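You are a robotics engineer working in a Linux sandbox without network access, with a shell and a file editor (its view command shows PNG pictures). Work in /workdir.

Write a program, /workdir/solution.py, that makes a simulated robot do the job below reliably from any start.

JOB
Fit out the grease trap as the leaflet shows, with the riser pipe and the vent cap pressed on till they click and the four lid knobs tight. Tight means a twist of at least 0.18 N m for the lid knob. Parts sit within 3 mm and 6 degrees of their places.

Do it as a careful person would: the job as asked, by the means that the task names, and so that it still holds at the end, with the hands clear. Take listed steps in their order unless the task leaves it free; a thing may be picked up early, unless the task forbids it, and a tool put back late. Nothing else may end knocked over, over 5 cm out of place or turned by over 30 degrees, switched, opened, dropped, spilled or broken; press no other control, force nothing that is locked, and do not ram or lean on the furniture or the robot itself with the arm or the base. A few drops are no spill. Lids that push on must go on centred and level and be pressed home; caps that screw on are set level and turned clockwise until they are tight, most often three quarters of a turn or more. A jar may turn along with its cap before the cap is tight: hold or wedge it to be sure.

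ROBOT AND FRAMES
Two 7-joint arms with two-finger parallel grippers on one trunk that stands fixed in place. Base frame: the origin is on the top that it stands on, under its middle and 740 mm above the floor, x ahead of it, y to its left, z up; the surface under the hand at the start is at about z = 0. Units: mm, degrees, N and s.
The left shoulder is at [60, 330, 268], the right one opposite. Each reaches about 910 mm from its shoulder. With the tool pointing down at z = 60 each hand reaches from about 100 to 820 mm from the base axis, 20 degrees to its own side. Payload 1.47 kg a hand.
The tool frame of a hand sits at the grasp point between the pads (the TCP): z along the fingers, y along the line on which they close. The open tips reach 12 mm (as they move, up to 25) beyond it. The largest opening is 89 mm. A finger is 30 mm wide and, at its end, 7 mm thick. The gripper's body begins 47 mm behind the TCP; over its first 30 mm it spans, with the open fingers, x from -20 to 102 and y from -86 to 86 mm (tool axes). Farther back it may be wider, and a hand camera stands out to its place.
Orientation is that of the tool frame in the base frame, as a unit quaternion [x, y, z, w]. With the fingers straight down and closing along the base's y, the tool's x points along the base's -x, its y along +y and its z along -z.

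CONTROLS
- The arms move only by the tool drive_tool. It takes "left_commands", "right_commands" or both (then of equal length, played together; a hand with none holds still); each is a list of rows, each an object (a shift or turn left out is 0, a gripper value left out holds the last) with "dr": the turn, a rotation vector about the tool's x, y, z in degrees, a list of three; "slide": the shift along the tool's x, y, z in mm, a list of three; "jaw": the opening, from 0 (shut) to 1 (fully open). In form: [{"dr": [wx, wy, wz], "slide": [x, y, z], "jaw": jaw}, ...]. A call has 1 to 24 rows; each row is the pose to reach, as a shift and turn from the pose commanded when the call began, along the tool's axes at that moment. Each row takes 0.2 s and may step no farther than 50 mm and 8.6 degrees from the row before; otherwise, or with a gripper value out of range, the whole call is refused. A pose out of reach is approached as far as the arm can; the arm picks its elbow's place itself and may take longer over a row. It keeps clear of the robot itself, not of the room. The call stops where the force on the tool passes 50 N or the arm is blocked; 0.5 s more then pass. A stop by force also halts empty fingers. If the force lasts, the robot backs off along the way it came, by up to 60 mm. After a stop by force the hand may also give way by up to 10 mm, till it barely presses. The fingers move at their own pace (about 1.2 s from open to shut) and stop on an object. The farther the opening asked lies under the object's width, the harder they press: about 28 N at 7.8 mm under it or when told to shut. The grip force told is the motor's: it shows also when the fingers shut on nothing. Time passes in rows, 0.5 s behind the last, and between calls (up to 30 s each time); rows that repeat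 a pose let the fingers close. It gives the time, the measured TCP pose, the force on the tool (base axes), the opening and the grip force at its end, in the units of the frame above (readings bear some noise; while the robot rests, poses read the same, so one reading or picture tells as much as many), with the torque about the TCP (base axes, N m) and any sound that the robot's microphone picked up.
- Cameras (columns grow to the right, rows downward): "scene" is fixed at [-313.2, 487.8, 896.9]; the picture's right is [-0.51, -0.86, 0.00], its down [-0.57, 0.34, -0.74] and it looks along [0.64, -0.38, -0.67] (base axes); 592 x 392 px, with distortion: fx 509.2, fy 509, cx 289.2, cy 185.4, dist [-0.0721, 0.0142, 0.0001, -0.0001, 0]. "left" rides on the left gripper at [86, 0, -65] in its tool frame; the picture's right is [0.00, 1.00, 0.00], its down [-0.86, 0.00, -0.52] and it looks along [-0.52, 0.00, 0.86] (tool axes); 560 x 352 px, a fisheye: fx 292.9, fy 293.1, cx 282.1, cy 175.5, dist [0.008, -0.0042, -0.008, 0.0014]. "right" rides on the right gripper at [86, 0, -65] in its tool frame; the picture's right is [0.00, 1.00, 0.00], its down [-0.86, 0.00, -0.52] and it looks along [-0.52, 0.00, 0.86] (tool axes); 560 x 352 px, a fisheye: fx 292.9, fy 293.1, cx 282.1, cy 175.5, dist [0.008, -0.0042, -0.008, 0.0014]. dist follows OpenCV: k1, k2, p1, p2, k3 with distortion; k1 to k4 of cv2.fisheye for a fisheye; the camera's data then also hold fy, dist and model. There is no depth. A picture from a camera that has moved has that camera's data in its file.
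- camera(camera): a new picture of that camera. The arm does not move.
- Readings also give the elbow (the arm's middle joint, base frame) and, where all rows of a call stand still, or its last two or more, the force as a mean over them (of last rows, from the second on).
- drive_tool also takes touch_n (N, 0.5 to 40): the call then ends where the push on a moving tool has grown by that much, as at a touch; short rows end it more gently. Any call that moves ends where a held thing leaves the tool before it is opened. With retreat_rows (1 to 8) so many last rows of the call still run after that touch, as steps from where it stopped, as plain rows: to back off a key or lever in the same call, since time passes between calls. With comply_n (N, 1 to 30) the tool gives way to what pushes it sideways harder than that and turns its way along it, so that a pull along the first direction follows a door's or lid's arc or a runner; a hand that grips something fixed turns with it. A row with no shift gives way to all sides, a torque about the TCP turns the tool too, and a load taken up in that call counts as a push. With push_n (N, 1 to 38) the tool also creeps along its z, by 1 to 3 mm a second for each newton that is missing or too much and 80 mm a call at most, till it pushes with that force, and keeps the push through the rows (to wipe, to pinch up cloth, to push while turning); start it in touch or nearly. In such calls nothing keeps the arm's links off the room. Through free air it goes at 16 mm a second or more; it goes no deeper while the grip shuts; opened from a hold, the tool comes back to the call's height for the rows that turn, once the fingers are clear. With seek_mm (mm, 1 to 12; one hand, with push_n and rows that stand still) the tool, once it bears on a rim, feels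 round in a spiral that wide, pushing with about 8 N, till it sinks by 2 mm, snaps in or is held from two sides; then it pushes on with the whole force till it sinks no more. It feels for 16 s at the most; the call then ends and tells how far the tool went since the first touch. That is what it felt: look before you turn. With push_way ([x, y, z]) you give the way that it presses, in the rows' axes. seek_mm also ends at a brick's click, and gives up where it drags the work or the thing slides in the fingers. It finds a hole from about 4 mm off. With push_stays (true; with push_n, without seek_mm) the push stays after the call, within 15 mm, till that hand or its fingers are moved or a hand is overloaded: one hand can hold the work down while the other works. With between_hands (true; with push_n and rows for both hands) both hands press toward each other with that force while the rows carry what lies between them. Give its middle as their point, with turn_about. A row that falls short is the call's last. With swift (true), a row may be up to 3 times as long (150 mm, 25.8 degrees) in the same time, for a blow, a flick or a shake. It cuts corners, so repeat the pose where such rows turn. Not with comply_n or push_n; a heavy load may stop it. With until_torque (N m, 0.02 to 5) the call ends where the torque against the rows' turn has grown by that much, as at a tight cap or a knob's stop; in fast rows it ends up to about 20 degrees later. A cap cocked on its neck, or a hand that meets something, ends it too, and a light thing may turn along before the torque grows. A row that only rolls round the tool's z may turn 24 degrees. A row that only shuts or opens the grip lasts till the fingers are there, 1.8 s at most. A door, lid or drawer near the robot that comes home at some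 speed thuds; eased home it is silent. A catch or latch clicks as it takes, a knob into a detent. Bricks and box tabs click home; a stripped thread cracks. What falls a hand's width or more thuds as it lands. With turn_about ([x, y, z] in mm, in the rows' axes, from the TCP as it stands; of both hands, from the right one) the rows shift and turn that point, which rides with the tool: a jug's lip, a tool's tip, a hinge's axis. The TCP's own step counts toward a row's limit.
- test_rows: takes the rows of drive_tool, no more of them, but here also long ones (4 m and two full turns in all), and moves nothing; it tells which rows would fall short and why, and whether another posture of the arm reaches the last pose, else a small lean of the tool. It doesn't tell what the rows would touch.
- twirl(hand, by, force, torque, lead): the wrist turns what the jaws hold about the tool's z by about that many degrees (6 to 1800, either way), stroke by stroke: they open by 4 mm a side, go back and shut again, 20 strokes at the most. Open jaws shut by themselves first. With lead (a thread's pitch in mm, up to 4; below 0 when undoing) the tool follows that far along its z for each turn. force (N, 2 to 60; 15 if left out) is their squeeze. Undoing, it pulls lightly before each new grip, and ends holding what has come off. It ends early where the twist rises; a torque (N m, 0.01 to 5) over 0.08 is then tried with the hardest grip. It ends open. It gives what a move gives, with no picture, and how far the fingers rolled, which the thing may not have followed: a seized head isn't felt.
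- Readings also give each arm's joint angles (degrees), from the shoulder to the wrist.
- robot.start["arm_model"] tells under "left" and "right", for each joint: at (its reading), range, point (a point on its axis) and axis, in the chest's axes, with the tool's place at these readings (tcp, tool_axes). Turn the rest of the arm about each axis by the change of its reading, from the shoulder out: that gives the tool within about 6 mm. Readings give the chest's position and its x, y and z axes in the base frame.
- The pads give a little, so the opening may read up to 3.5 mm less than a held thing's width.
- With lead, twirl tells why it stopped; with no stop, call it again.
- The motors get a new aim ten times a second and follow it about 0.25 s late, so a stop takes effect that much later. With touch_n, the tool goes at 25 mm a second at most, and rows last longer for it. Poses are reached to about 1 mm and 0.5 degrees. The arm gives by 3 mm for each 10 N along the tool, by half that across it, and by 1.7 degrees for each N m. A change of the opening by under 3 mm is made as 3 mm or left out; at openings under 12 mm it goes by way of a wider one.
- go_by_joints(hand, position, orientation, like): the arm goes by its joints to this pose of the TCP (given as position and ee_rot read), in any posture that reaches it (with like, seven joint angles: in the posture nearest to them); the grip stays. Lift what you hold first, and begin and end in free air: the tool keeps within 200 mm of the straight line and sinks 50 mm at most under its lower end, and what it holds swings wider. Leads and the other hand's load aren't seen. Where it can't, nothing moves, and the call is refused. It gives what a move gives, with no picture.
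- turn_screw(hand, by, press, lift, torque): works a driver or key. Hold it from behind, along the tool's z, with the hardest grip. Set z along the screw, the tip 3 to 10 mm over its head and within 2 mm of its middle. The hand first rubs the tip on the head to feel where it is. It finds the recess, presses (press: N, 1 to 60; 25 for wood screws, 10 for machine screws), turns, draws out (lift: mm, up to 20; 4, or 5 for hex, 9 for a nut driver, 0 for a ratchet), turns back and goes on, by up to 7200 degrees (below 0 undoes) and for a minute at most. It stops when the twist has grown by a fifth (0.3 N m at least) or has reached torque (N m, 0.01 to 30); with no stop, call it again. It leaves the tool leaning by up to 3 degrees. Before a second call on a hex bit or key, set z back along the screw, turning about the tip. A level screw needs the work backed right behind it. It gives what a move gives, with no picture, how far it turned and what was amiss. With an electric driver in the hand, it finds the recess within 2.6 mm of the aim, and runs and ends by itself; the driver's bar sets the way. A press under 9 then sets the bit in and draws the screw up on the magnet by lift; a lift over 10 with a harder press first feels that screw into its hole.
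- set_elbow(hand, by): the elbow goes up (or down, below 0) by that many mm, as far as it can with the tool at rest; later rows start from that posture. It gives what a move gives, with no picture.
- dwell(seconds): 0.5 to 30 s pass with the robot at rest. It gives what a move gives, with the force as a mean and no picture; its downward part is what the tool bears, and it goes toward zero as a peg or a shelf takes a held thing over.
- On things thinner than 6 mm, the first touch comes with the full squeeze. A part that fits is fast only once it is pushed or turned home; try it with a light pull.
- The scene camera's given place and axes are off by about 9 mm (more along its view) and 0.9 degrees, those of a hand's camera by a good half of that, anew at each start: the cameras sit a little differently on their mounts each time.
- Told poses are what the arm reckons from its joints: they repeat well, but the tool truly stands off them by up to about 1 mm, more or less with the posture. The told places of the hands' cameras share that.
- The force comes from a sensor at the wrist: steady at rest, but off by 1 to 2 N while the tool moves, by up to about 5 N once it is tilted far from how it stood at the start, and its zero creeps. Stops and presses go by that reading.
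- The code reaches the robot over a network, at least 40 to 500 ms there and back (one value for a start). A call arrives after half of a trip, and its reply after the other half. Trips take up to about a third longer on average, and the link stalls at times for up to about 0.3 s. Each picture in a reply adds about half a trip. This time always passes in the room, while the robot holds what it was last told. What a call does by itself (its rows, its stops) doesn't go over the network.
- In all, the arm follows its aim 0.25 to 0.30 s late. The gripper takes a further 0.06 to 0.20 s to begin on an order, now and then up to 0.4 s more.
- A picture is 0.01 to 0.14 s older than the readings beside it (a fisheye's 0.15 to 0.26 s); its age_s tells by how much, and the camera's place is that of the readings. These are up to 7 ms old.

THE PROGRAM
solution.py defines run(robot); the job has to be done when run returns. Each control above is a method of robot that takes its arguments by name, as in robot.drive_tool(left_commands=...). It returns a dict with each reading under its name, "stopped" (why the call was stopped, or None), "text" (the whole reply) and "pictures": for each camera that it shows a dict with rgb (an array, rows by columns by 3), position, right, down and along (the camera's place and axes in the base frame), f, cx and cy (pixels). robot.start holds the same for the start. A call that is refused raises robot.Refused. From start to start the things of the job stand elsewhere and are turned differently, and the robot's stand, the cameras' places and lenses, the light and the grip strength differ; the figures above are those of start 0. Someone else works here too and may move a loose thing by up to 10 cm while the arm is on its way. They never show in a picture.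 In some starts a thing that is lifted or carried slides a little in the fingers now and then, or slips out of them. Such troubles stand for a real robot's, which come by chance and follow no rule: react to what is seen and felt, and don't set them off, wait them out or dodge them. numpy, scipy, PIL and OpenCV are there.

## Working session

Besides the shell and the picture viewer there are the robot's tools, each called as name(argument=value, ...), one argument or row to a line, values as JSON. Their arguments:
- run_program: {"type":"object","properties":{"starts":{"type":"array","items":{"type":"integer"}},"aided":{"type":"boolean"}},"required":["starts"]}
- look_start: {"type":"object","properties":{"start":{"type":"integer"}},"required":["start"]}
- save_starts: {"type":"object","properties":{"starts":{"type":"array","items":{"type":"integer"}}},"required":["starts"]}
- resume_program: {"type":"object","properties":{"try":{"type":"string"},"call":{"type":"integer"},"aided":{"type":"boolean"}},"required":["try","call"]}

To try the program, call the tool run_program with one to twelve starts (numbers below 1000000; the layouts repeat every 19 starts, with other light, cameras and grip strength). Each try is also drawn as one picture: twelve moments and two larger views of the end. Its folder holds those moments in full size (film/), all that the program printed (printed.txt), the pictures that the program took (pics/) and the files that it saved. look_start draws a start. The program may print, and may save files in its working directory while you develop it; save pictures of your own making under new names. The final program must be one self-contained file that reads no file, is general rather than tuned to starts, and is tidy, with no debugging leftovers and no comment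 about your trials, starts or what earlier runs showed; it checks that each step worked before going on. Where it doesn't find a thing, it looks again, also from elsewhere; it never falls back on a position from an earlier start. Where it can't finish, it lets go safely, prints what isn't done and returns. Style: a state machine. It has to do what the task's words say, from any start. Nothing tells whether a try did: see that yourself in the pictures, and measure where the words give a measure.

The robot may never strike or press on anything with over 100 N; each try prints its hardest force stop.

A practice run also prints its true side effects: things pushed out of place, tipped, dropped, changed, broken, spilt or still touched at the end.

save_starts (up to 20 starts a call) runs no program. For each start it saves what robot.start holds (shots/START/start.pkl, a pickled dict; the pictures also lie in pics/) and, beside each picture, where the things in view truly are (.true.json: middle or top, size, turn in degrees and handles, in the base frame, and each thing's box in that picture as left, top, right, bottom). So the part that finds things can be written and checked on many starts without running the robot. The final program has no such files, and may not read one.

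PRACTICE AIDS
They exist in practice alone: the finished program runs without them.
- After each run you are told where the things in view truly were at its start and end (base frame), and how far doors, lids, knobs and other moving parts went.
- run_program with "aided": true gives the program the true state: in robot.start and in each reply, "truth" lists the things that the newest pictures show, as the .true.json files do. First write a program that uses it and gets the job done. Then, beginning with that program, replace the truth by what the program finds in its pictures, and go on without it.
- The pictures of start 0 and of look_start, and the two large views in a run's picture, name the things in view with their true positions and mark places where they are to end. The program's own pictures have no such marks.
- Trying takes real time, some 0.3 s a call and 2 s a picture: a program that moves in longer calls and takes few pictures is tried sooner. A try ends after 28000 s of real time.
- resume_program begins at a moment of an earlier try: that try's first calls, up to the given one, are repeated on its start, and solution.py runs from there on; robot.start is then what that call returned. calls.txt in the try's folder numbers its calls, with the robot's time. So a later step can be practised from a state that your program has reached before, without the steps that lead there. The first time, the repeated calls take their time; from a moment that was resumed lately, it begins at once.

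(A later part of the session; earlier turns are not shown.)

```bash
cd /workdir && cat src/l_eyes.py src/h_scene.py src/i_hand.py
```

```text
# ---------------------------------------------------------------------------
# Looking
# ---------------------------------------------------------------------------

# Poses of the left hand (x, y, z, yaw, pitch) that show its half of the table; the right one mirrors them.
SURVEYS = (
    [(300, 120, 380, 90, 0), (450, 0, 380, 180, 0), (470, 340, 380, 180, 0), (420, 680, 380, 200, 0),
     (280, 560, 380, 90, -15), (300, 480, 380, 270, -5), (330, 100, 380, 270, -15), (300, 200, 360, 35, -20)],
    [(260, -30, 320, 180, 0), (400, 60, 340, 300, -15), (520, 260, 340, 240, -15), (520, 520, 320, 150, -15),
     (330, 720, 320, 160, -10), (160, 680, 320, 260, 0), (360, 330, 320, 140, 0), (260, 140, 320, 140, 0)],
)
LEAST_SUPPORT, AMPLE_SUPPORT = 0.3, 0.5
FARTHER = 110.0                     # mm; how much farther off a hand looks for a thing that may be elsewhere
ROUND_PARTS = ("riser", "knob", "cap")


def colour_match(thing, T, views, others):
    """How much of what the views would show of the thing at T has its colour."""
    points, shares = apply(T, thing.model.paint), []
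    for view in views:
        seen = points[view.sees(points, others)]
        if len(seen):
            shares.append(sample(view.share(thing.colour), view.project(seen)[None])[0])
    return float(np.concatenate(shares).mean()) if shares else 0.0


def distance(thing, a, b):
    """How far the thing's farthest point lies apart in two poses, its symmetry aside."""
    if thing.name in ROUND_PARTS:
        ends = [(0, 0, 0), 2 * thing.model.middle]
        return float(np.linalg.norm(apply(a, ends) - apply(b, ends), axis=1).max())
    count = PARTS[thing.name].symmetry if thing.name in PARTS else 1
    return float(min(np.linalg.norm(apply(a @ turn(z=360 * k / count), thing.model.skin) - apply(b, thing.model.skin), axis=1).max()
                     for k in range(count)))


class Eyes:
    def __init__(self, mover):
        self.mover, self.planner, self.hands = mover, mover.planner, mover.hands
        self.scene = self.planner.scene
        self.surveys = 0

    @property
    def free_hands(self):
        return [hand for hand in self.hands if not hand.load]

    def survey(self):
        """Pictures of the whole table, from other places than the last time."""
        views = []
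        for hand in sorted(self.free_hands, key=lambda hand: hand.parked):
            for x, y, z, yaw, pitch in SURVEYS[self.surveys % len(SURVEYS)]:
                tool = tool_pose((x, y * hand.arm.side, z), yaw * hand.arm.side, pitch)
                try:
                    for posture in hand.arm.postures(tool)[:1]:
                        self.mover.go(hand, tool, posture)
                        hand.open_to(FULL_OPENING)
                        views.append(hand.look())
                except Setback as why:
                    print(f"A view was left out: {why}")
        self.surveys += 1
        return views

    def settle(self, thing, guesses, views):
        """The best fit that one of the guesses leads to, and its support; it rests as guessed unless the views object."""
        others = self.scene.solids([thing])
        views = best_views(thing.model, guesses[0], views, others, 6)
        if not views:
            return guesses[0], 0.0
        fits = match(thing.model, guesses, views, others, PLANAR)
        if thing.name in PARTS:
            loose = match(thing.model, [T for T, _ in fits[:2]], views, others, FREE)[0]
            if loose[1] > fits[0][1] + 0.1:
                return loose
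        return fits[0]

    def candidates(self, thing, views, masks, region, count):
        """Poses that the thing may have in the views, as (worth, support, pose), the likeliest first."""
        found = []
        for sign in SIGNS[thing.name]:
            for score, place in spot(sign, views, masks, BOARD_TOP / 2 * (thing.name in PARTS), region, count):
                ground = self.scene.ground(place[:3, 3]) * (thing.name in PARTS)
                place = raised(place, ground - place[2, 3])
                T, support = self.settle(thing, [place @ attitude for attitude in sign.attitudes], views)
                found.append((score * support, support, T))
        return sorted(found, key=lambda candidate: -candidate[0])

    def tumbled(self, thing, views, region):
        """The like for a thing that may lean or lie any way; it is found by its colour in space."""
        others, found = self.scene.solids([thing]), []
        for cloud in colour_clouds(thing.colour, views, others, region, 2) if thing.colour in VIVID else ():
            guesses = tumbled_poses(thing.model, cloud, views, others)
            for T, support in match(thing.model, guesses, views, others, TUMBLING)[:1]:
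                found.append((0.6 * support * colour_match(thing, T, views, others), support - 0.08, T))
        return found

    def in_trap(self, thing, views):
        """The like for a small, dull thing that has fallen into the tank or onto its lid; it is found by its edges."""
        tank, model, others = self.scene.tank, thing.model, self.scene.solids([thing])
        ground = tank.pose @ shift(z=FLOOR if tank.name == "tank" else RIM + LID_THICKNESS)
        length, radius = 2 * model.middle[2], model.barrels[0].half[0]
        shifts = plane_grid(0, 4, (-132, 133), (-92, 93)).reshape(-1, 3) @ ground[:3, :3].T
        shifts = shifts[np.min([solid.distance(ground[:3, 3] + shifts + 16 * UP) for solid in others], axis=0) > 10]
        poses = sweep(model, [ground @ T for T in round_attitudes(length, radius, 36)], shifts, views, others)
        fits = match(model, poses + [T @ on_side(length, length / 2, 180) for T in poses], views, others, PLANAR)
        shown = [sum(len(model.outline(T, view, others)) for view in views) / len(model.edges) for T, _ in fits]
        return [(0.5 * support * ramp(seen, 0, 1.5), support - 0.15, T) for (T, support), seen in zip(fits, shown)]

    def take_stock(self):
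        """Surveys the table, calibrates the cameras and notes where everything seems to be."""
        views = self.survey()
        for hand in self.hands:
            own = [view for view in views if view.camera is hand.camera]
            if len(own) < 4:
                raise Setback(f"the {hand.name} camera has too few views")
            calibrate(hand.camera, own)
        self.scene.map_table(views)
        masks = [view.clear_pixels(STAND) for view in views]
        for name, count in STOCK.items():
            things = self.scene.named(name)
            found = self.candidates(things[0], views, masks, self.scene.table, 2 * count)
            for thing, (worth, support, T) in zip(things, found):
                trace('stock', thing, (round(worth, 2), round(support, 2)), T=T)
                if worth > 0.1:
                    self.note(thing, T, best_views(thing.model, T, views, self.scene.solids(), 6))
                    masks = [mask * view.clear_pixels(thing.solids) for mask, view in zip(masks, views)]
        self.scene.racks = [box(10, 54, (0, 25)).moved(thing.pose) for thing in self.scene.things
                            if thing.name in SLOT_X and thing.pose is not None]

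    def look_at(self, thing, count=2, farther=0.0):
        views = []
        for _ in range(4):
            hand, vantages = self.planner.vantages(thing, self.free_hands, count - len(views), farther)
            try:
                for tool, posture in vantages:
                    self.mover.go(hand, tool, posture)
                    if farther:
                        hand.open_to(FULL_OPENING)
                    views.append(hand.look())
                break
            except Setback as why:
                print(f"A view was left out: {why}")
        return views

    def inspect(self, thing):
        """Looks closely where the thing is thought to be, and around; tells whether it was found."""
        farther = FARTHER * thing.lost
        for _ in range(3):
            views = self.look_at(thing, 2 + bool(farther), farther)
            T = self.find_in(thing, views, 150 + farther) if views else None
            if T is None:
                if farther:
                    return False
                farther = FARTHER
                continue
            before = thing.centre
            self.note(thing, T, views)
            if farther:
                self.review(self.scene.neighbours(thing), views)
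            if np.linalg.norm(thing.centre - before) < 35 and not farther:
                break
            farther = 0.0
        return True

    def review(self, things, views):
        """Notes where things now lie that the views show to have been disturbed."""
        for thing in things:
            if self.refit(thing, views, 2 * SLIGHTLY) is None:
                T = self.find_in(thing, views, 130)
                if T is not None:
                    self.note(thing, T, views)

    def find_in(self, thing, views, radius):
        """The thing's pose in the views, within radius of where it is thought to be, or None."""
        others = self.scene.solids([thing])
        masks = [view.clear_pixels(others) for view in views]
        near = np.linalg.norm(plane_grid(0, CELL)[..., :2] - thing.centre[:2], axis=-1) < radius
        found = self.candidates(thing, views, masks, self.scene.table & near, 2)
        guesses = [thing.pose]
        if thing.lost and thing.name in PARTS and self.scene.tank.pose is not None:
            guesses += [self.scene.tank.pose @ raised(seat, height) for seat in self.scene.free_seats(thing)
                        for height in (0, thing.part.slack)]
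        for guess in guesses:
            T, support = self.settle(thing, [guess], views)
            found.append((0.6 * support * colour_match(thing, T, views, others), support, T))
        if thing.lost and thing.name in ("riser", "knob") and self.scene.tank.pose is not None:
            found += self.in_trap(thing, views)
        if thing.lost or max(support for _, support, _ in found) < AMPLE_SUPPORT:
            found += self.tumbled(thing, views, self.scene.table & near)
        trace('inspect', thing, [(round(w, 2), round(s, 2)) for w, s, _ in found], T=max(found, key=lambda candidate: candidate[0])[2])
        found = [(support, T) for worth, support, T in found if worth > 0.15 and support > LEAST_SUPPORT]
        return max(found, key=lambda fit: fit[0])[1] if found else None

    def search(self, thing):
        """Looks over the whole table for the thing, and closely at each likely place."""
        for _ in SURVEYS:
            views = self.survey()
            others = self.scene.solids([thing])
            masks = [view.clear_pixels(others) for view in views]
            places = [T for worth, _, T in self.candidates(thing, views, masks, self.scene.table, 4)[:4] if worth > 0.06]
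            if thing.colour in VIVID:
                clouds = colour_clouds(thing.colour, views, others, self.scene.table, 2)
                places[1:1] = [pose(cloud.mean(axis=0) - thing.model.middle) for cloud in clouds]
            for T in places:
                thing.pose, thing.certainty, thing.lost = T, 0.0, True
                if self.inspect(thing):
                    return True
        thing.pose = None
        return False

    def note(self, thing, T, views):
        """Takes a fitted pose into the scene; the views also tell which way round the thing lies."""
        if thing.name == "riser" or thing.model.marks:
            others = self.scene.solids([thing])
            if thing.name == "riser":
                axis, reversal, evidence = 2, END_FOR_END, socket_evidence(T, views, others)
            else:
                axis, reversal, evidence = 0, HALF_TURN, mark_evidence(thing.model, T, views, others)
            agreement = 0.0 if thing.pose is None else T[:3, axis] @ thing.pose[:3, axis]
            certainty = min(thing.certainty, 4) * np.sign(agreement) * (abs(agreement) > 0.8) + evidence
            T, thing.certainty = T @ reversal if certainty < 0 else T, abs(certainty)
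            trace('way', thing, (round(evidence, 1), round(thing.certainty, 1)), T=T)
        self.scene.put(thing, T)
        thing.lost = False

    def refit(self, thing, views, freedom):
        """The thing's pose refined in the views, or None where they don't show it there."""
        others = self.scene.solids([thing])
        T, support = fit_pose(thing.model, thing.pose, views, freedom, (8, 5, 3, 2, 2), others)
        colour = colour_match(thing, T, views, others)
        trace('refit', thing, (round(support, 2), round(colour, 2), round(distance(thing, T, thing.pose), 1)), T=T)
        return T if support > LEAST_SUPPORT and support * colour > 0.17 else None

    def refit_tank(self, views):
        T = self.refit(self.scene.tank, views, SLIGHTLY)
        if T is None:
            raise TankMoved("the tank is no longer where it was")
        self.scene.put(self.scene.tank, T)

    def refit_load(self, hand, view):
        """Measures how the load sits in the fingers, where it may have slid down or swung."""
        bare = View(view.camera, view.rgb, view.tool, view.opening)
        spin = 0 if hand.load.name in ROUND_PARTS else 1
        pads = view.tool @ shift(z=12)

        def best(guesses, freedom):
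            return max((fit_pose(hand.load.model, T, [bare], freedom, (7, 4, 2.5, 2), axes=view.tool[:3, :3]) for T in guesses),
                       key=lambda fit: fit[1])

        slid = best([raised(view.tool @ hand.load_pose, -drop) for drop in (0, 4, 8, 12, 16)], (1.5, 1, 5, 0, 0, spin))
        swung = best([pads @ turn(y=angle) @ inv(pads) @ slid[0] for angle in (0, -4, 4, -9, 9, -16, 16)], (5, 1, 5, spin, 5, spin))
        T, support = swung if swung[1] > slid[1] + 0.09 else slid
        trace('load', hand.load, [(round(s, 2), (np.r_[(inv(view.tool) @ P @ pose(hand.load.model.middle))[:3, 3] - (hand.load_pose @ pose(hand.load.model.middle))[:3, 3], rotvec(inv(view.tool) @ P @ inv(hand.load_pose))]).round(1).tolist()) for P, s in (slid, swung)], T=T)
        if support > LEAST_SUPPORT:
            hand.load_pose = inv(view.tool) @ T


# ---------------------------------------------------------------------------
# What is known of the table
# ---------------------------------------------------------------------------

BOARD_TOP = 8.0
STAND = ([cylinder(radius, z, 60, y) for y in (-330, 330) for radius, z in ((50, (0, 330)), (64, (0, 12)))]
         + [cylinder(48, (0, 85)), box((-100, 75), 30, (80, 110)), cylinder(17, (0, 900), -42)])
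STOCK = {"tank": 1, "lid": 1, "leaflet": 1, "inlet baffle": 1, "outlet baffle": 1, "basket": 1, "riser": 1, "knob": 4, "cap": 1}


@dataclass(eq=False)
class Thing:
    model: Model
    pose: np.ndarray = None         # None while its place isn't known
    seat: np.ndarray = None         # its pose in the tank's frame, once it is in its place
    done: bool = False
    certainty: float = 0.0          # the evidence that it lies that way round and not the other
    lost: bool = False              # it has fallen, and its pose only tells where to look first

    @property
    def name(self):
        return self.model.name

    @property
    def part(self):
        return PARTS[self.name]

    @property
    def colour(self):
        return SIGNS[self.name][0].colour

    @property
    def centre(self):
        return apply(self.pose, self.model.middle)

    @property
    def solids(self):
        return moved(self.model.solids, self.pose)


def patches(mask, least_area, top):
    """Boxes of the given height over the larger patches of an overhead mask."""
    labels, count = ndimage.label(ndimage.binary_opening(mask, iterations=2))
    grid, found = plane_grid(0, CELL), []
    for label in range(1, count + 1):
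        cells = grid[labels == label][:, :2]
        if len(cells) * CELL ** 2 > least_area:
            (x, y), (length, width), yaw = cv2.minAreaRect(cells.astype(np.float32))
            found.append(box(length / 2 + CELL / 2, width / 2 + CELL / 2, (0, top)).moved(flat(x, y, 0, yaw)))
    return found


class Scene:
    def __init__(self):
        self.things = [Thing(MODELS[name]) for name, count in STOCK.items() for _ in range(count)]
        self.tank = self.things[0]
        self.boards, self.racks = [], []
        self.clutter = [box((-60, 720), 960, (0, 135)), box((470, 720), 960, (0, 275))]     # until the table is surveyed
        self.table = self.bare = np.zeros(plane_grid(0, CELL).shape[:2], bool)

    def named(self, name):
        return [thing for thing in self.things if thing.name == name]

    def solids(self, without=()):
        known = [thing for thing in self.things if thing.pose is not None and thing not in without]
        return STAND + self.racks + [solid for thing in known for solid in thing.solids]

    def obstacles(self, without=()):
        return self.solids(without) + self.clutter + ([] if self.tank.pose is None else moved(RAILS, self.tank.pose))

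    def inland(self, points):
        """How far the points lie from the table's edge."""
        cells = plane_grid(0, CELL)[self.table][:, :2]
        return np.minimum(points[..., :2] - cells.min(axis=0), cells.max(axis=0) - points[..., :2]).min(axis=-1)

    def ground(self, point):
        on_board = any(board.distance(np.r_[point[:2], 1]) < 0 for board in self.boards)
        return BOARD_TOP if on_board else 0.0

    def close_tank(self):
        """From here on the tank, its lid and what is under the lid count as one thing."""
        self.tank.model = MODELS["closed tank"]
        self.things = [thing for thing in self.things if thing.seat is None]

    def put(self, thing, T):
        """Notes a thing's pose; what sits in the tank goes with the tank."""
        thing.pose = T
        for other in self.things if thing is self.tank else ():
            if other.seat is not None:
                other.pose = T @ other.seat

    def neighbours(self, thing):
        """The loose parts around a thing, the nearest first."""
        apart = {other: clearance(apply(other.pose, other.model.skin), thing.solids, 140) for other in self.things
                 if other is not thing and other.name in PARTS and other.pose is not None and other.seat is None}
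        return sorted((other for other in apart if apart[other] < 140), key=apart.get)

    def free_seats(self, thing):
        taken = [other.seat[:2, 3] for other in self.named(thing.name) if other.seat is not None and other is not thing]
        return [seat for seat in thing.part.seats if all(np.linalg.norm(seat[:2, 3] - xy) > 20 for xy in taken)]

    def map_table(self, views):
        """Finds the table's extent, its bare wood, the green boards and any cloth on it."""
        masks = [view.clear_pixels(STAND) for view in views]
        grid = plane_grid(0, CELL)
        share, seen = overhead(views, masks, ["wood", "green", "orange"], 0)
        evidence = (share - 0.45) * seen
        across = best_run(evidence[(grid[:, 0, 0] > -30) & (grid[:, 0, 0] < 220)].sum(axis=0))
        self.table = np.zeros(share.shape, bool)
        self.table[best_run(evidence[:, across].sum(axis=1)), across] = True
        shares = {colour: cv2.blur(overhead(views, masks, [colour], z)[0], (3, 3)) * self.table
                  for colour, z in (("wood", 0), ("green", BOARD_TOP), ("orange", 30))}
        self.bare = shares["wood"] > 0.35
        self.boards = patches(shares["green"] > 0.4, 3000, BOARD_TOP)
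        self.clutter = patches(shares["orange"] > 0.4, 2500, 90)

    def free_spots(self, thing, count=30):
        """Places on bare wood with room around the thing; the roomy, near ones far from the table's edge come first."""
        grid = plane_grid(0, CELL)[::4, ::4]
        room = (ndimage.distance_transform_edt(self.bare) * CELL)[::4, ::4] + 30
        for solid in self.obstacles([thing]) + self.boards:
            room = np.minimum(room, np.min([solid.distance(grid + z * UP) for z in (4, 60, 115)], axis=0))
        size = thing.model.radius
        inland = self.inland(grid)
        worth = np.minimum(room - size, 90) + 0.3 * np.minimum(inland, 280) - 0.08 * np.linalg.norm(grid - thing.centre, axis=-1)
        worth[(room < size + 10) | (inland < max(110, size + 30)) | (grid[..., 0] < 130)] = -np.inf
        spots = []
        while len(spots) < count and np.isfinite(worth.max()):
            spots.append(grid[np.unravel_index(worth.argmax(), worth.shape)])
            worth[np.linalg.norm(grid - spots[-1], axis=-1) < 70] = -np.inf
        return spots


# ---------------------------------------------------------------------------
# Driving one hand
# ---------------------------------------------------------------------------

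OUT_OF_REACH = "the pose is out of reach"


class Setback(Exception):
    """A step went wrong in a way that a fresh look and a new plan may mend."""


class TankMoved(Setback):
    """The tank has to be found anew."""


class Hand:
    def __init__(self, robot, name):
        self.robot, self.name = robot, name
        self.arm = Arm(robot.start, name)
        self.camera = Camera(robot.start["pictures"][name])
        self.parked = False
        self.load = None            # the thing in the fingers
        self.load_pose = None       # its pose in the tool's frame
        self.clicks = 0             # how many clicks its calls have heard
        self.trail = []             # the postures through which it came, the latest first
        self.read(robot.start)
        self.aim = self.tool        # the pose last commanded, from which rows count
        self.arrival = self.tool    # the pose in free air from which it went down

    def read(self, reply):
        def reading(key):
            return np.array(reply[f"{self.name}_{key}"], float)

        self.tool = pose(reading("position"), Rotation.from_quat(reading("ee_rot")).as_matrix())
        self.joints, self.opening = reading("joint angles"), float(reading("opening"))
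        self.force, self.moment = reading("ft_force"), reading("moment")
        self.stopped = reply.get("stopped") or ""
        self.clicks += any(sound in str(reply.get("heard")) for sound in ("snap", "click"))

    @property
    def load_solids(self):
        return moved(self.load.model.solids, self.load_pose) if self.load else []

    def skin(self, step):
        return hand_skin(self.opening, step, (self.load.model, self.load_pose) if self.load else None)

    def drive(self, rows, **options):
        self.read(self.robot.drive_tool(**{f"{self.name}_commands": rows}, **options))
        if self.stopped or "push_n" in options:
            self.aim = self.tool
        else:
            self.aim = self.aim @ twist([*rows[-1].get("slide", (0, 0, 0)), *rows[-1].get("dr", (0, 0, 0))])

    def move(self, goal, step=35.0, **options):
        """Goes straight to goal; tells whether it got there."""
        for _ in range(2):
            start = self.aim
            slide, dr = (inv(start) @ goal)[:3, 3], rotvec(inv(start) @ goal)
            count = int(np.clip(np.ceil(max(np.linalg.norm(slide) / step, np.linalg.norm(dr) / 6)), 1, 24))
            self.drive([{"slide": list(slide * k / count), "dr": list(dr * k / count)} for k in range(1, count + 1)], **options)
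            if self.stopped:
                share = np.clip((inv(start) @ self.tool)[:3, 3] @ slide / (slide @ slide + 1e-9), 0, 1)
                on_line = start @ twist(share * np.r_[slide, dr])
                self.aim = on_line if self.is_at(on_line) else self.tool
                return False
            if self.is_at(goal):
                return True
            self.aim = self.tool
        self.stopped = OUT_OF_REACH
        return False

    def is_at(self, T):
        return np.linalg.norm(self.tool[:3, 3] - T[:3, 3]) < 2.5

    def push_down(self, force, rows=5, way=(0, 0, 0), **options):
        """Presses downward for so many rows, and meanwhile goes along way."""
        slides = np.linspace(np.zeros(3), np.dot(way, self.aim[:3, :3]), rows + 1)[1:]
        self.drive([{"slide": list(slide)} for slide in slides], push_n=force, push_way=list(-self.aim[2, :3]), **options)

    def swing(self, goal, posture):
        reply = self.robot.go_by_joints(hand=self.name, position=list(goal[:3, 3]), like=list(posture),
                                        orientation=list(Rotation.from_matrix(goal[:3, :3]).as_quat()))
        self.trail = [self.joints, *self.trail[:3]]
        self.read(reply)
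        self.aim = self.arrival = self.tool if self.stopped else goal

    def rise(self):
        """Goes straight up to the height at which it arrived, or as near to it as the arm can."""
        height = self.arrival[2, 3] - self.aim[2, 3]
        if height > 3 and not self.move(raised(self.aim, height)):
            if self.stopped != OUT_OF_REACH:
                raise Setback(f"the {self.name} hand was stopped on its way up: {self.stopped}")
            self.arrival = self.tool

    def twirl(self, **options):
        """Tells whether the turning ended at the twist asked for."""
        self.read(self.robot.twirl(hand=self.name, **options))
        self.aim = self.tool
        return "torque" in self.stopped

    def open_to(self, opening):
        if abs(opening - self.opening) > 1.5 or opening == 0:
            self.drive([{"jaw": float(np.clip(opening / FULL_OPENING, 0, 1))}])

    def rest(self):
        self.read(self.robot.dwell(seconds=0.5))

    def look(self):
        self.rest()
        rgb = self.robot.camera(camera=self.name)["pictures"][self.name]["rgb"]
        return View(self.camera, rgb, self.tool, self.opening, self.load_solids)
```

```bash
cd /workdir && cat src/a_geom.py src/b_shapes.py src/c_arm.py src/f_parts.py
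```

```text
import itertools
from dataclasses import dataclass, field, replace
from enum import Enum, auto
from functools import cached_property, lru_cache

import cv2
import numpy as np
from scipy import ndimage
from scipy.optimize import least_squares
from scipy.spatial.transform import Rotation

HANDS = ("left", "right")
UP = np.array([0.0, 0.0, 1.0])


# ---------------------------------------------------------------------------
# Poses (4 x 4 matrices; mm and degrees)
# ---------------------------------------------------------------------------

def pose(position=(0, 0, 0), rotation=None):
    T = np.eye(4)
    T[:3, 3] = position
    if rotation is not None:
        T[:3, :3] = rotation
    return T


def shift(x=0.0, y=0.0, z=0.0):
    return pose((x, y, z))


def turn(x=0.0, y=0.0, z=0.0):
    return pose(rotation=Rotation.from_rotvec((x, y, z), degrees=True).as_matrix())


def twist(six):
    return shift(*six[:3]) @ turn(*six[3:6])


def inv(T):
    return pose(-T[:3, :3].T @ T[:3, 3], T[:3, :3].T)


def apply(T, points):
    return np.asarray(points, float) @ T[:3, :3].T + T[:3, 3]


def rotvec(T):
    return Rotation.from_matrix(T[:3, :3]).as_rotvec(degrees=True)


def unit(v):
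    v = np.asarray(v, float)
    return v / np.maximum(np.linalg.norm(v, axis=-1, keepdims=True), 1e-9)


def angle_between(a, b):
    return float(np.degrees(np.arccos(np.clip(unit(a) @ unit(b), -1, 1))))


def ramp(value, low, high):
    return np.clip((value - low) / (high - low), 0, 1)


def heading(v):
    return float(np.degrees(np.arctan2(v[1], v[0])))


def wrap(angle, period=360.0):
    return (angle + period / 2) % period - period / 2


def flat(x, y, z=0.0, yaw=0.0):
    return shift(x, y, z) @ turn(z=yaw)


def tool_pose(position, yaw, pitch=0.0):
    """Fingers down, the camera looking toward yaw; pitch swings the fingers that way too."""
    return pose(position) @ turn(z=yaw) @ turn(y=180 - pitch)


def on_side(length, radius, angle=90):
    """A thing of that length, tipped over with its middle radius above the origin."""
    return shift(z=radius) @ turn(y=angle) @ shift(z=-length / 2)


def turned(T, count, span=360):
    return [turn(z=span * k / count) @ T for k in range(count)]


def raised(T, height):
    return shift(z=height) @ T


def tilt(T):
    return angle_between(T[:3, 2], UP)


def bearing(T):
    return wrap(heading(T[:3, 1]) - 90)


# ---------------------------------------------------------------------------
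# Solids, for hiding and for keeping clear
# ---------------------------------------------------------------------------

@dataclass
class Solid:
    """A box, or a cylinder about its z."""
    frame: np.ndarray
    half: np.ndarray
    round: bool = False

    def moved(self, T):
        return Solid(T @ self.frame, self.half, self.round)

    def distance(self, points):
        p = np.abs((points - self.frame[:3, 3]) @ self.frame[:3, :3])
        if self.round:
            d = np.stack([np.hypot(p[..., 0], p[..., 1]) - self.half[0], p[..., 2] - self.half[2]], axis=-1)
        else:
            d = p - self.half
        return np.linalg.norm(np.maximum(d, 0), axis=-1) + np.minimum(d.max(axis=-1), 0)

    def hides(self, points, eye, grow=0.0):
        """Which of the points this solid, made larger by grow, hides from eye."""
        origin = (eye - self.frame[:3, 3]) @ self.frame[:3, :3]
        way = (points - eye) @ self.frame[:3, :3] + 1e-9
        half = np.maximum(self.half + grow, 0.2)
        a, b = (-half - origin) / way, (half - origin) / way
        enter, leave = np.minimum(a, b).max(axis=-1), np.maximum(a, b).min(axis=-1)
        if self.round:
            square = way[..., 0] ** 2 + way[..., 1] ** 2
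            middle = -(way[..., :2] @ origin[:2]) / square
            reach = np.sqrt(np.maximum(middle ** 2 - (origin[:2] @ origin[:2] - half[0] ** 2) / square, 0))
            enter, leave = np.maximum(enter, middle - reach), np.minimum(leave, middle + reach)
        return np.maximum(enter, 0) < np.minimum(leave, 1)

    def skin(self, step):
        """Points on the surface, about step apart."""
        ticks = [np.linspace(-h, h, int(np.ceil(2 * h / step)) + 1) for h in self.half]
        p = np.stack(np.meshgrid(*ticks, indexing="ij"), axis=-1).reshape(-1, 3)
        p = p[np.any(np.abs(p) > self.half - 1e-6, axis=1)]
        if self.round:
            p[:, :2] = unit(p[:, :2]) * np.abs(p[:, :2]).max(axis=1, keepdims=True)
        return apply(self.frame, p)


def box(x, y, z):
    """A box from its ranges; a single number n stands for -n to n."""
    low, high = np.array([(-r, r) if np.isscalar(r) else sorted(r) for r in (x, y, z)], float).T
    return Solid(pose((low + high) / 2), (high - low) / 2)


def cylinder(radius, z, x=0.0, y=0.0):
    return Solid(shift(x, y, (z[0] + z[1]) / 2), np.array([radius, radius, (z[1] - z[0]) / 2]), True)


def rod(a, b, radius):
    a, b = np.array(a, float), np.array(b, float)
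    axis = Rotation.align_vectors([b - a], [UP])[0].as_matrix()
    return Solid(pose((a + b) / 2, axis), np.array([radius, radius, np.linalg.norm(b - a) / 2]), True)


def moved(solids, T):
    return [solid.moved(T) for solid in solids]


def skin(solids, step):
    return np.concatenate([solid.skin(step) for solid in solids])


def clearance(points, solids, limit=40.0):
    """The least distance from the points to the solids and the table, up to limit."""
    points = points.reshape(-1, 3)
    low, high = points.min(axis=0), points.max(axis=0)
    least = limit
    for solid in solids:
        centre, extent = solid.frame[:3, 3], np.abs(solid.frame[:3, :3]) @ solid.half + least
        if np.all((centre + extent > low) & (centre - extent < high)):
            near = points[np.all(np.abs(points - centre) < extent, axis=1)]
            if len(near):
                least = min(least, solid.distance(near).min())
    return least


# ---------------------------------------------------------------------------
# Edges, as rows of a point and the edge's direction there
# ---------------------------------------------------------------------------

def line(a, b, step=4.0):
    a, b = np.array(a, float), np.array(b, float)
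    count = max(2, int(np.linalg.norm(b - a) / step))
    share = (np.arange(count)[:, None] + 0.5) / count
    return np.hstack([a + share * (b - a), np.tile(unit(b - a), (count, 1))])


def rectangle(x, y, z, step=4.0):
    corners = [(-x, -y, z), (x, -y, z), (x, y, z), (-x, y, z)]
    return np.vstack([line(corners[i - 1], corners[i], step) for i in range(4)])


def ring(radius, z, x=0.0, y=0.0, count=32):
    a = np.linspace(0, 2 * np.pi, count, endpoint=False)
    return np.column_stack([x + radius * np.cos(a), y + radius * np.sin(a), z + 0 * a, -np.sin(a), np.cos(a), 0 * a])


def wireframe(solid, step=3.0):
    edges = []
    for axis in range(3):
        for signs in itertools.product((-1, 1), repeat=2):
            ends = [np.insert(signs, axis, end) * solid.half for end in (-1, 1)]
            edges.append(line(*apply(solid.frame, ends), step))
    return np.vstack(edges)


def flanks(solid, eye, step=2.0):
    """The two straight outlines of a cylinder as seen from eye."""
    local = apply(inv(solid.frame), eye)
    radius, length = solid.half[0], solid.half[2]
    spread = np.arccos(min(1.0, radius / max(np.hypot(*local[:2]), 1e-6)))
    edges = []
    for a in np.arctan2(local[1], local[0]) + np.array([-spread, spread]):
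        ends = [(radius * np.cos(a), radius * np.sin(a), z) for z in (-length, length)]
        edges.append(line(*apply(solid.frame, ends), step))
    return np.vstack(edges)


# ---------------------------------------------------------------------------
# The gripper, in its tool frame
# ---------------------------------------------------------------------------

FULL_OPENING = 88.9
NOMINAL_MOUNT = shift(86, 0, -65) @ turn(y=-31.2) @ turn(z=90)


def tip_depth(opening):
    """How far the finger tips reach beyond the TCP; they swing on 55 mm links."""
    return float(np.sqrt(55 ** 2 - (opening / 2 - 8.5) ** 2) - 29.8)


def fingers(opening):
    inner, tip = opening / 2, tip_depth(opening)
    knuckle = np.interp(opening, (0, 40, 89), (54, 71, 87))
    solids = []
    for s in (-1, 1):
        solids += [box(16, (s * inner, s * (inner + 7.5)), (tip - 14, tip)),
                   box(16, (s * inner, s * (inner + 14)), (tip - 42, tip - 14)),
                   box(14, (s * inner, s * (inner + 25)), (tip - 75, tip - 42)),
                   box(11, (s * inner, s * (inner + 37)), (tip - 75, tip - 51)),
                   box(9, (s * inner, s * knuckle), (tip - 100, tip - 59))]
    return solids


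PALM = [box(24, 54, (-160, -46)), box(31, 42, (-100, -52)), box(38, 42, (-160, -100)), box((-62, -31), 19, (-122, -82)),
        rod((37, 0, -125), (86, 0, -92), 7), cylinder(53, (-250, -160)), box(15, 16, (-28, 2)).moved(NOMINAL_MOUNT)]


# ---------------------------------------------------------------------------
# Arm kinematics
# ---------------------------------------------------------------------------

# Out to the side, with the shoulder's housing turned away from the work.
REST = np.array([-150.0, 15, 60, 75, 10, 95, 0])


class Arm:
    """Forward and inverse kinematics of one arm, for many postures at once."""

    JOINT_MARGIN = np.array([5, 5, 5, 7, 3, 5, 8])

    def __init__(self, start, hand):
        model = start["arm_model"][hand]
        chest = pose(start["chest position"], np.array(start["chest axes"]).T)
        self.side = 1 if hand == "left" else -1
        self.reference = np.array(model["at"])
        self.low, self.high = np.array(model["range"]).T
        self.points = apply(chest, model["point"])
        self.axes = unit(np.array(model["axis"]) @ chest[:3, :3].T)
        self.tool = chest @ pose(model["tcp"], Rotation.from_matrix(np.array(model["tool_axes"]).T).as_matrix())
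        self.shoulder = self.points[0]
        self.cross = np.array([np.cross(np.eye(3), axis) for axis in self.axes])
        self.rest_pose = self.forward(REST)[0][0]

    def forward(self, q):
        """Tool poses, joint points and joint axes for the postures in the rows of q."""
        q = np.atleast_2d(q)
        angle = np.radians(q - self.reference)[..., None, None]
        steps = np.eye(3) + np.sin(angle) * self.cross + (1 - np.cos(angle)) * (self.cross @ self.cross)
        R, t = np.tile(np.eye(3), (len(q), 1, 1)), np.zeros((len(q), 3))
        points, axes = np.empty((len(q), 7, 3)), np.empty((len(q), 7, 3))
        for j in range(7):
            points[:, j], axes[:, j] = R @ self.points[j] + t, R @ self.axes[j]
            R = R @ steps[:, j]
            t = points[:, j] - R @ self.points[j]
        T = np.tile(np.eye(4), (len(q), 1, 1))
        T[:, :3, :3], T[:, :3, 3] = R, t
        return T @ self.tool, points, axes

    def solve(self, goal, seeds, rounds=40):
        """The postures for goal that the seeds lead to; the upper arm's roll stays as seeded."""
        q = np.array(np.atleast_2d(seeds), float)
        for _ in range(rounds):
            T, points, axes = self.forward(q)
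            spin = Rotation.from_matrix(goal[:3, :3] @ T[:, :3, :3].transpose(0, 2, 1)).as_rotvec()
            error = np.hstack([goal[:3, 3] - T[:, :3, 3], 300 * spin])
            if np.abs(error).max() < 0.2:
                break
            J = np.concatenate([np.cross(axes, T[:, None, :3, 3] - points), 300 * axes], axis=2)
            J[:, 2] = 0
            step = np.degrees(J @ np.linalg.solve(J.transpose(0, 2, 1) @ J + 100 * np.eye(6), error[..., None]))[..., 0]
            q += step / np.maximum(1, np.abs(step).max(axis=1, keepdims=True) / 30)
        return q, np.abs(error).max(axis=1) < 1

    def allowed(self, q):
        """Within the joints' ranges, and with the wrist not flipped over."""
        inside = (q > self.low + self.JOINT_MARGIN) & (q < self.high - self.JOINT_MARGIN)
        return np.all(inside, axis=-1) & (np.abs(q[..., 4]) < 118) & (q[..., 5] > -45)

    def postures(self, goal):
        """Elbow-up postures that reach goal, the most relaxed first."""
        wrist = goal[:3, 3] - 246 * goal[:3, 2] - self.shoulder
        base = -self.side * heading(wrist)
        seeds = [[base - roll, -10, roll, 120, twist5, twist6, 0]
                 for roll in (0, -30, 30, -60, 60) for twist5, twist6 in ((0, 65), (80, 40), (-80, 40), (0, -20))]
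        q, reached = self.solve(goal, seeds)
        q = wrap(q[reached])
        q = q[self.allowed(q)]
        found = []
        for candidate in sorted(q, key=self.strain):
            if all(np.abs(candidate - other).max() > 5 for other in found):
                found.append(candidate)
        return found

    def legs(self, start, goal):
        """Splits a move by the joints until the tool stays near a straight line on each part."""
        path = self.forward(np.linspace(start, goal, 9))[0][:, :3, 3]
        bulge = np.linalg.norm(path - np.linspace(path[0], path[-1], 9), axis=1).max()
        if bulge < 130 and path[:, 2].min() > min(path[0, 2], path[-1, 2]) - 30:
            return [goal]
        middle = (start + goal) / 2
        return self.legs(start, middle) + self.legs(middle, goal)

    def waypoints(self, start, goal):
        """Postures with the hand held higher, between and beside two others."""
        found = [start + share * (goal - start) + (swing, -rise, 0, bend, 0, rise - bend, 0) for share, swing, rise, bend
                 in itertools.product((0.25, 0.5, 0.75), (0, -20, 20), (4, 10, 18), (0, -20, 20))]
        for share, swing, (shoulder, elbow) in itertools.product(
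                (0, 0.25, 0.5, 0.75, 1), (0, -25, 25), ((-25, 115), (-10, 95), (-35, 130), (5, 70), (-20, 90))):
            q = start + share * (goal - start)
            found.append([q[0] + swing + q[2], shoulder, 0, elbow, 0, 180 - shoulder - elbow, q[6]])
            if abs(q[4]) > 30:
                found.append([q[0] + swing, shoulder, q[2], elbow, *q[4:]])
        found = np.array(found)
        return found[self.allowed(found)]

    @staticmethod
    def strain(q):
        """How far a posture is from an easy one: turned back, stretched, folded, or with the wrist near a stop."""
        return (max(0, q[0] - 85) / 4 + abs(q[2]) / 35 + max(0, 55 - q[3]) / 10 + max(0, q[3] - 158) / 4 + abs(q[4]) / 90
                + max(0, 20 - abs(q[5])) / 8 + max(0, abs(q[6]) - 140) / 20)


# ---------------------------------------------------------------------------
# The parts of the grease trap
# ---------------------------------------------------------------------------

FLOOR, RIM = 11.3, 118.0                    # heights in the tank, whose x runs from inlet to outlet
STUDS = [(100, 85), (-100, -85), (100, -85), (-100, 85)]
STUD_TOP = 134.0
STUB_X, STUB_TOP = 90.0, 68.5
SLOT_X = {"inlet baffle": -45.0, "outlet baffle": 50.0}
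BASKET_X = -86.0
LID_THICKNESS = 3.0
VENT_X, VENT_TOP = 90.0, 17.5
RAILS = [box((x - 7, x + 7), (s * 66, s * 72), (FLOOR, 110)) for x in SLOT_X.values() for s in (-1, 1)]


def frame_of(outer, inner, z):
    """Four boxes that make a rectangular frame."""
    return ([box(outer[0], (s * inner[1], s * outer[1]), z) for s in (-1, 1)]
            + [box((s * inner[0], s * outer[0]), outer[1], z) for s in (-1, 1)])


def tank_model():
    studs = [cylinder(2.7, (RIM, STUD_TOP), x, y) for x, y in STUDS]
    solids = (frame_of((135, 96), (122, 72), (RIM - 3, RIM)) + frame_of((125, 75), (122, 72), (0, RIM)) + studs
              + [box(124, 74, (0, FLOOR)), cylinder(14, (50, STUB_TOP), STUB_X), cylinder(18, (FLOOR, 54), STUB_X),
                 rod((-155, 0, 85), (-124, 0, 85), 20), rod((124, 0, 36), (155, 0, 36), 20)])
    edges = [rectangle(135, 95.8, RIM), rectangle(121.9, 71.9, RIM), ring(11.7, STUB_TOP, STUB_X)]
    bands = [(apply(shift(x, 0, z) @ turn(y=90), ring(21, 0)[:, :3]), colour)
             for x, z, colour in ((-146, 85, "red"), (146, 36, "blue"))]
    return Model("tank", solids, np.vstack(edges), studs, bands)


def lid_model():
    bar = box(44, 5.5, (29.5, 39))
    solids = [box(135, 96, (0, LID_THICKNESS)), bar, cylinder(11, (0, VENT_TOP - 1), VENT_X)]
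    solids += [cylinder(4, (0, 30), x) for x in (-38, 38)]
    edges = [rectangle(134.7, 95.8, LID_THICKNESS), wireframe(bar), ring(8.1, VENT_TOP, VENT_X, count=24)]
    edges += [ring(3.5, LID_THICKNESS, x, y, 12) for x, y in STUDS]
    return Model("lid", solids, np.vstack(edges), marks=[(ring(3.5, VENT_TOP, VENT_X, count=12)[:, :3], "dark")])


def closed_tank_model():
    tank, lid = tank_model(), lid_model()
    on_rim = shift(z=RIM)
    edges = placed(on_rim, lid.edges[:-12 * len(STUDS)])
    tips = [ring(2.7, STUD_TOP, x, y, 10) for x, y in STUDS]
    return Model("closed tank", tank.solids + moved(lid.solids, on_rim), np.vstack([edges, *tips]), tank.barrels, tank.marks)


def baffle_model(name, height):
    grip, plate = box(5.7, 27.2, (height - 16, height)), box(1.5, 70.7, (0, height - 16))
    corners = [line((-0.8, y, z), (0.8, y, z), 0.2) for y in (-70.7, 70.7) for z in (0, height - 16)]
    ends = [line((-4, y, z), (4, y, z), 1) for y in (-27.2, 27.2) for z in (height - 16, height)]
    return Model(name, [grip, plate], np.vstack([wireframe(grip, 2.5), wireframe(plate, 5), *corners, *ends]), painted=1)


def basket_model():
    bar = box(5.8, 62.7, (89, 101))
    solids = frame_of((33, 63), (30, 60), (0, 70)) + [box(33, 63, (0, 3)), bar]
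    solids += [box(5.8, (s * 60, s * 63), (70, 95)) for s in (-1, 1)]
    edges = [wireframe(box(33, 63, (0, 70)), 4), rectangle(29.8, 59.8, 70), rectangle(5.7, 62.5, 101, 3)]
    return Model("basket", solids, np.vstack(edges))


def riser_model():
    barrels = [cylinder(18.7, (16, 52)), cylinder(19.7, (0, 16))]
    edges = [ring(18.7, 52), ring(15, 52), ring(19.7, 0), ring(15.5, 0)]
    return Model("riser", barrels, np.vstack(edges), barrels)


def knob_model():
    barrels = [cylinder(14.3, (8.5, 20)), cylinder(7.2, (0, 8.5))]
    edges = [ring(14.3, 20), ring(14.3, 8.5), ring(7.2, 0, count=16), ring(5.3, 20, count=24)]
    return Model("knob", barrels, np.vstack(edges), barrels)


def cap_model():
    barrel = cylinder(14.9, (0, 16))
    return Model("cap", [barrel, cylinder(7, (16, 18.5))], np.vstack([ring(14.9, 16), ring(14.9, 0), ring(11.5, 0)]), [barrel])


def leaflet_model():
    """The leaflet's stand; its origin is the middle of the front foot, and it leans back along x."""
    lean = turn(y=28)
    solids = [box((0, 3), 210, (0, 300)).moved(lean), box((20, 193), 210, (0, 35)), box((70, 193), 210, (0, 130)),
              box((110, 170), 210, (0, 205))]
    edges = [line((0, -210, 0.5), (0, 210, 0.5), 6)] + [line((0, y, 0), (0, y, 300), 6) for y in (-210, 210)]
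    return Model("leaflet", solids, placed(lean, np.vstack(edges)))


MODELS = {model.name: model for model in (
    tank_model(), closed_tank_model(), lid_model(), baffle_model("inlet baffle", 102),
    baffle_model("outlet baffle", 98), basket_model(), riser_model(), knob_model(), cap_model(), leaflet_model())}


ROUND = 24
SLIGHT = (0, -15, 15, -30, 30)
STEEP = (-45, -60, -75, -90, 45, 60, 75, 90)
ACROSS = (-75, -90, -105, -120, 75, 90, 105, 120)


@dataclass(eq=False)
class Grip:
    """A way to hold a part: the tool's pose in the part's frame."""
    tool: np.ndarray
    width: float
    lean: float
    cost: float
    room: float = FULL_OPENING      # how far the fingers can open there without meeting the part


def grips(height, bite, width, leans, yaws=(0,), corner=0.0, aside=(0,), cost=0.0):
    """Grips about the point at that height on the part's axis, with the finger tips bite mm beyond it.

    A leaning hand holds up to corner mm nearer to its fingers' lower edge, to keep that off the ground."""
    found = []
    for lean, yaw, x in itertools.product(leans, yaws, aside):
        offset = shift(x=x - corner * np.sin(np.radians(lean)), z=bite - tip_depth(width))
        found.append(Grip(tool_pose((0, 0, height), yaw, lean) @ offset, width, lean, cost + abs(lean) / 10 + abs(x) / 4))
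    return found


def bar_grips(height, width, yaws):
    """Grips on a handle: a deep one holds best, a shallow one needs less room."""
    return grips(height, 20, width, SLIGHT[:1], yaws) + grips(height, 8, width, SLIGHT, yaws, cost=1.5)


def baffle_grips(height):
    """Grips on the handle's faces and, for a baffle that has fallen over, on its ends or its edges."""
    found = bar_grips(height, 12, (90,)) + grips(height, 5, 54, SLIGHT, cost=14) + side_grips(height, 16, -1.2, (0, -24, 24))
    for leans, bite, corner, cost in (((-45, -52), 2.2, -16.5, 4), ((-60,), 3, -15, 4), ((45,), 2.2, -17.5, 8), ((60,), 3, -15, 8),
                                      ((-90, 90), 3.5, 9.5, 0), ((-120, 120), 3, 15, 0), ((-135, 135), 2.2, 17.5, 0)):
        found += grips(height, bite, 54, leans, corner=corner, cost=cost)
    return found


def side_grips(height, width, bite, aside=(0,), room=FULL_OPENING):
    """Grips that close along the axis of a part that lies, about the point at that height on it."""
    return [Grip(shift(z=height) @ turn(y=90) @ turn(z=yaw) @ shift(x=x, z=bite - tip_depth(width)),
                 width, 90, 10 + abs(x) / 5, room) for yaw, x in itertools.product((90, -90), aside)]


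@dataclass
class Part:
    """How a part is held and where it goes."""
    seats: list                     # its poses in the tank's frame
    entry: float                    # how high above its seat it first meets the trap
    slack: float                    # how high above its seat it may come to rest before it is fastened
    symmetry: int                   # how many turns about its z count as the same
    grips: list
    rests: list                     # groups of attitudes in which it can be set down, the most useful first
    leans: tuple = (-90, 90)        # the range of the grips that may take it to its seat
    releases: tuple = (0,)          # how high above its seat it may be let go, to slide home in its guides


STANDING = [np.eye(4)]
UPRIGHT = turned(np.eye(4), 4, 180)

PARTS = {
    "riser": Part([shift(STUB_X, 0, 54)], STUB_TOP - 54, 12.5, ROUND,
                  grips(40, 20, 37, SLIGHT[:1]) + grips(40, 10, 37, SLIGHT, cost=1.5) + grips(35, 7, 37, STEEP)
                  + grips(42, 5, 37, ACROSS, cost=2) + grips(14, 5, 39, ACROSS, cost=2) + grips(10, 8, 39, (180,))
                  + grips(54, 5, 37, ACROSS + (-60, 60), cost=5) + grips(-2, 5, 39, ACROSS + (-135, 135), cost=5)
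                  + side_grips(26, 52, 8, (0, -10, 10)), [STANDING, turned(on_side(52, 19.7), 4)], (-15, 15)),
    "inlet baffle": Part([shift(SLOT_X["inlet baffle"], 0, FLOOR)], RIM - FLOOR, 2.5, 2, baffle_grips(94),
                         [turned(on_side(102, 4, 87.2), 8)], (-60, 30), (0, 15, 30)),
    "outlet baffle": Part([shift(SLOT_X["outlet baffle"], 0, FLOOR)], RIM - FLOOR, 2.5, 2, baffle_grips(90),
                          [turned(on_side(98, 4, 87.1), 8)], (-60, 30), (0, 15, 30)),
    "basket": Part([shift(BASKET_X, 0, FLOOR)], RIM - FLOOR, 2.5, 2, bar_grips(97, 12, (90,)) + side_grips(96.5, 12, 6, room=19),
                   [UPRIGHT, turned(on_side(101, 33), 8)], (-30, 30)),
    "lid": Part([shift(z=RIM)], STUD_TOP - RIM, 2.5, 1, bar_grips(34, 11, (0, 180)), [UPRIGHT]),
    "knob": Part([shift(x, y, RIM + LID_THICKNESS) for x, y in STUDS], STUD_TOP - RIM - LID_THICKNESS, 7.0, ROUND,
                 grips(14, 9, 27, SLIGHT[:1]) + grips(14, 5, 27, SLIGHT[1:] + STEEP, corner=5)
                 + grips(14, 4, 27, SLIGHT[:3], aside=(-7, 7))
                 + grips(14, 3, 27, (30, 38, -52, -60, 60) + ACROSS, cost=2) + grips(14, 3, 27, (180,))
                 + grips(14, 2.2, 27, (128,), corner=-16) + side_grips(10, 20, 5, (0, -8, 8)),
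                 [STANDING, turned(on_side(20, 14.3), 4), turned(on_side(20, 22), 4)]),
    "cap": Part([shift(VENT_X, 0, RIM + 6)], VENT_TOP - 6, 5.0, ROUND,
                grips(10, 6, 30, SLIGHT[:1]) + grips(10, 4, 30, SLIGHT[1:] + STEEP, corner=5) + grips(9, 3, 30, ACROSS + (180,), cost=2)
                + grips(6.5, 4, 30, (128,), corner=-8) + side_grips(9.25, 18.5, 5, (0, -8, 8)),
                [STANDING, turned(on_side(18.5, 14.9), 4), turned(on_side(18.5, 19), 4)]),
}
```

```bash
cd /workdir && grep -n "" runs/036_start108/trace.txt | grep -n -i "setback\|left out\|CHOOSE\|Not done" | cut -c1-200 | head -70
```

```text
17:17:[53 t92 cpu45] CHOOSE 
59:59:[132 t293 cpu64] CHOOSE riser
77:77:[169 t367 cpu67] CHOOSE inlet baffle
95:95:[203 t430 cpu71] CHOOSE outlet baffle
113:113:[237 t496 cpu74] CHOOSE basket
132:132:[277 t569 cpu80] CHOOSE lid
156:156:[329 t789 cpu90] CHOOSE knob
162:162:Setback in PICK: the left hand was stopped on its way down: the pose is out of reach
171:171:Setback in PICK: the knob does not come up freely
174:174:A view was left out: the right hand was stopped on its way: stopped (right hand): the force on the tool passed its limit at 57 N (the readings are from after the stop); the commanded pose is n
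175:175:A view was left out: the right hand was stopped on its way: stopped (right hand): the force on the tool passed its limit at 74 N (the readings are from after the stop); the commanded pose is n
176:176:A view was left out: the right hand was stopped on its way: stopped (right hand): the force on the tool passed its limit at 66 N (the readings are from after the stop); the commanded pose is n
177:177:A view was left out: the right hand was stopped on its way: stopped (right hand): the force on the tool passed its limit at 64 N (the readings are from after the stop); the commanded pose is n
178:178:A view was left out: the right hand was stopped on its way: stopped (right hand): the force on the tool passed its limit at 53 N (the readings are from after the stop); the commanded pose is n
179:179:A view was left out: the right hand was stopped on its way: stopped (right hand): the force on the tool passed its limit at 88 N (the readings are from after the stop); the commanded pose is n
180:180:A view was left out: the right hand was stopped on its way: stopped (right hand): the force on the tool passed its limit at 58 N (the readings are from after the stop); the commanded pose is n
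181:181:A view was left out: the right hand was stopped on its way: stopped (right hand): the force on the tool passed its limit at 55 N (the readings are from after the stop); the commanded pose is n
185:185:Setback in PLAN: no hand can take the knob as it lies
192:192:Setback in PICK: the right hand was stopped on its way down: the pose is out of reach
197:197:Setback in PLAN: no hand can take the knob as it lies
204:204:Setback in PICK: the left hand was stopped on its way down: the pose is out of reach
211:211:Setback in PICK: the right hand was stopped on its way down: the pose is out of reach
216:216:Setback in PLAN: no hand can take the knob as it lies
223:223:Setback in PICK: the right hand was stopped on its way down: the pose is out of reach
228:228:Setback in PLAN: no hand can take the knob as it lies
235:235:Setback in PICK: the left hand was stopped on its way down: the pose is out of reach
237:237:Not done: knob, knob, knob, cap
```

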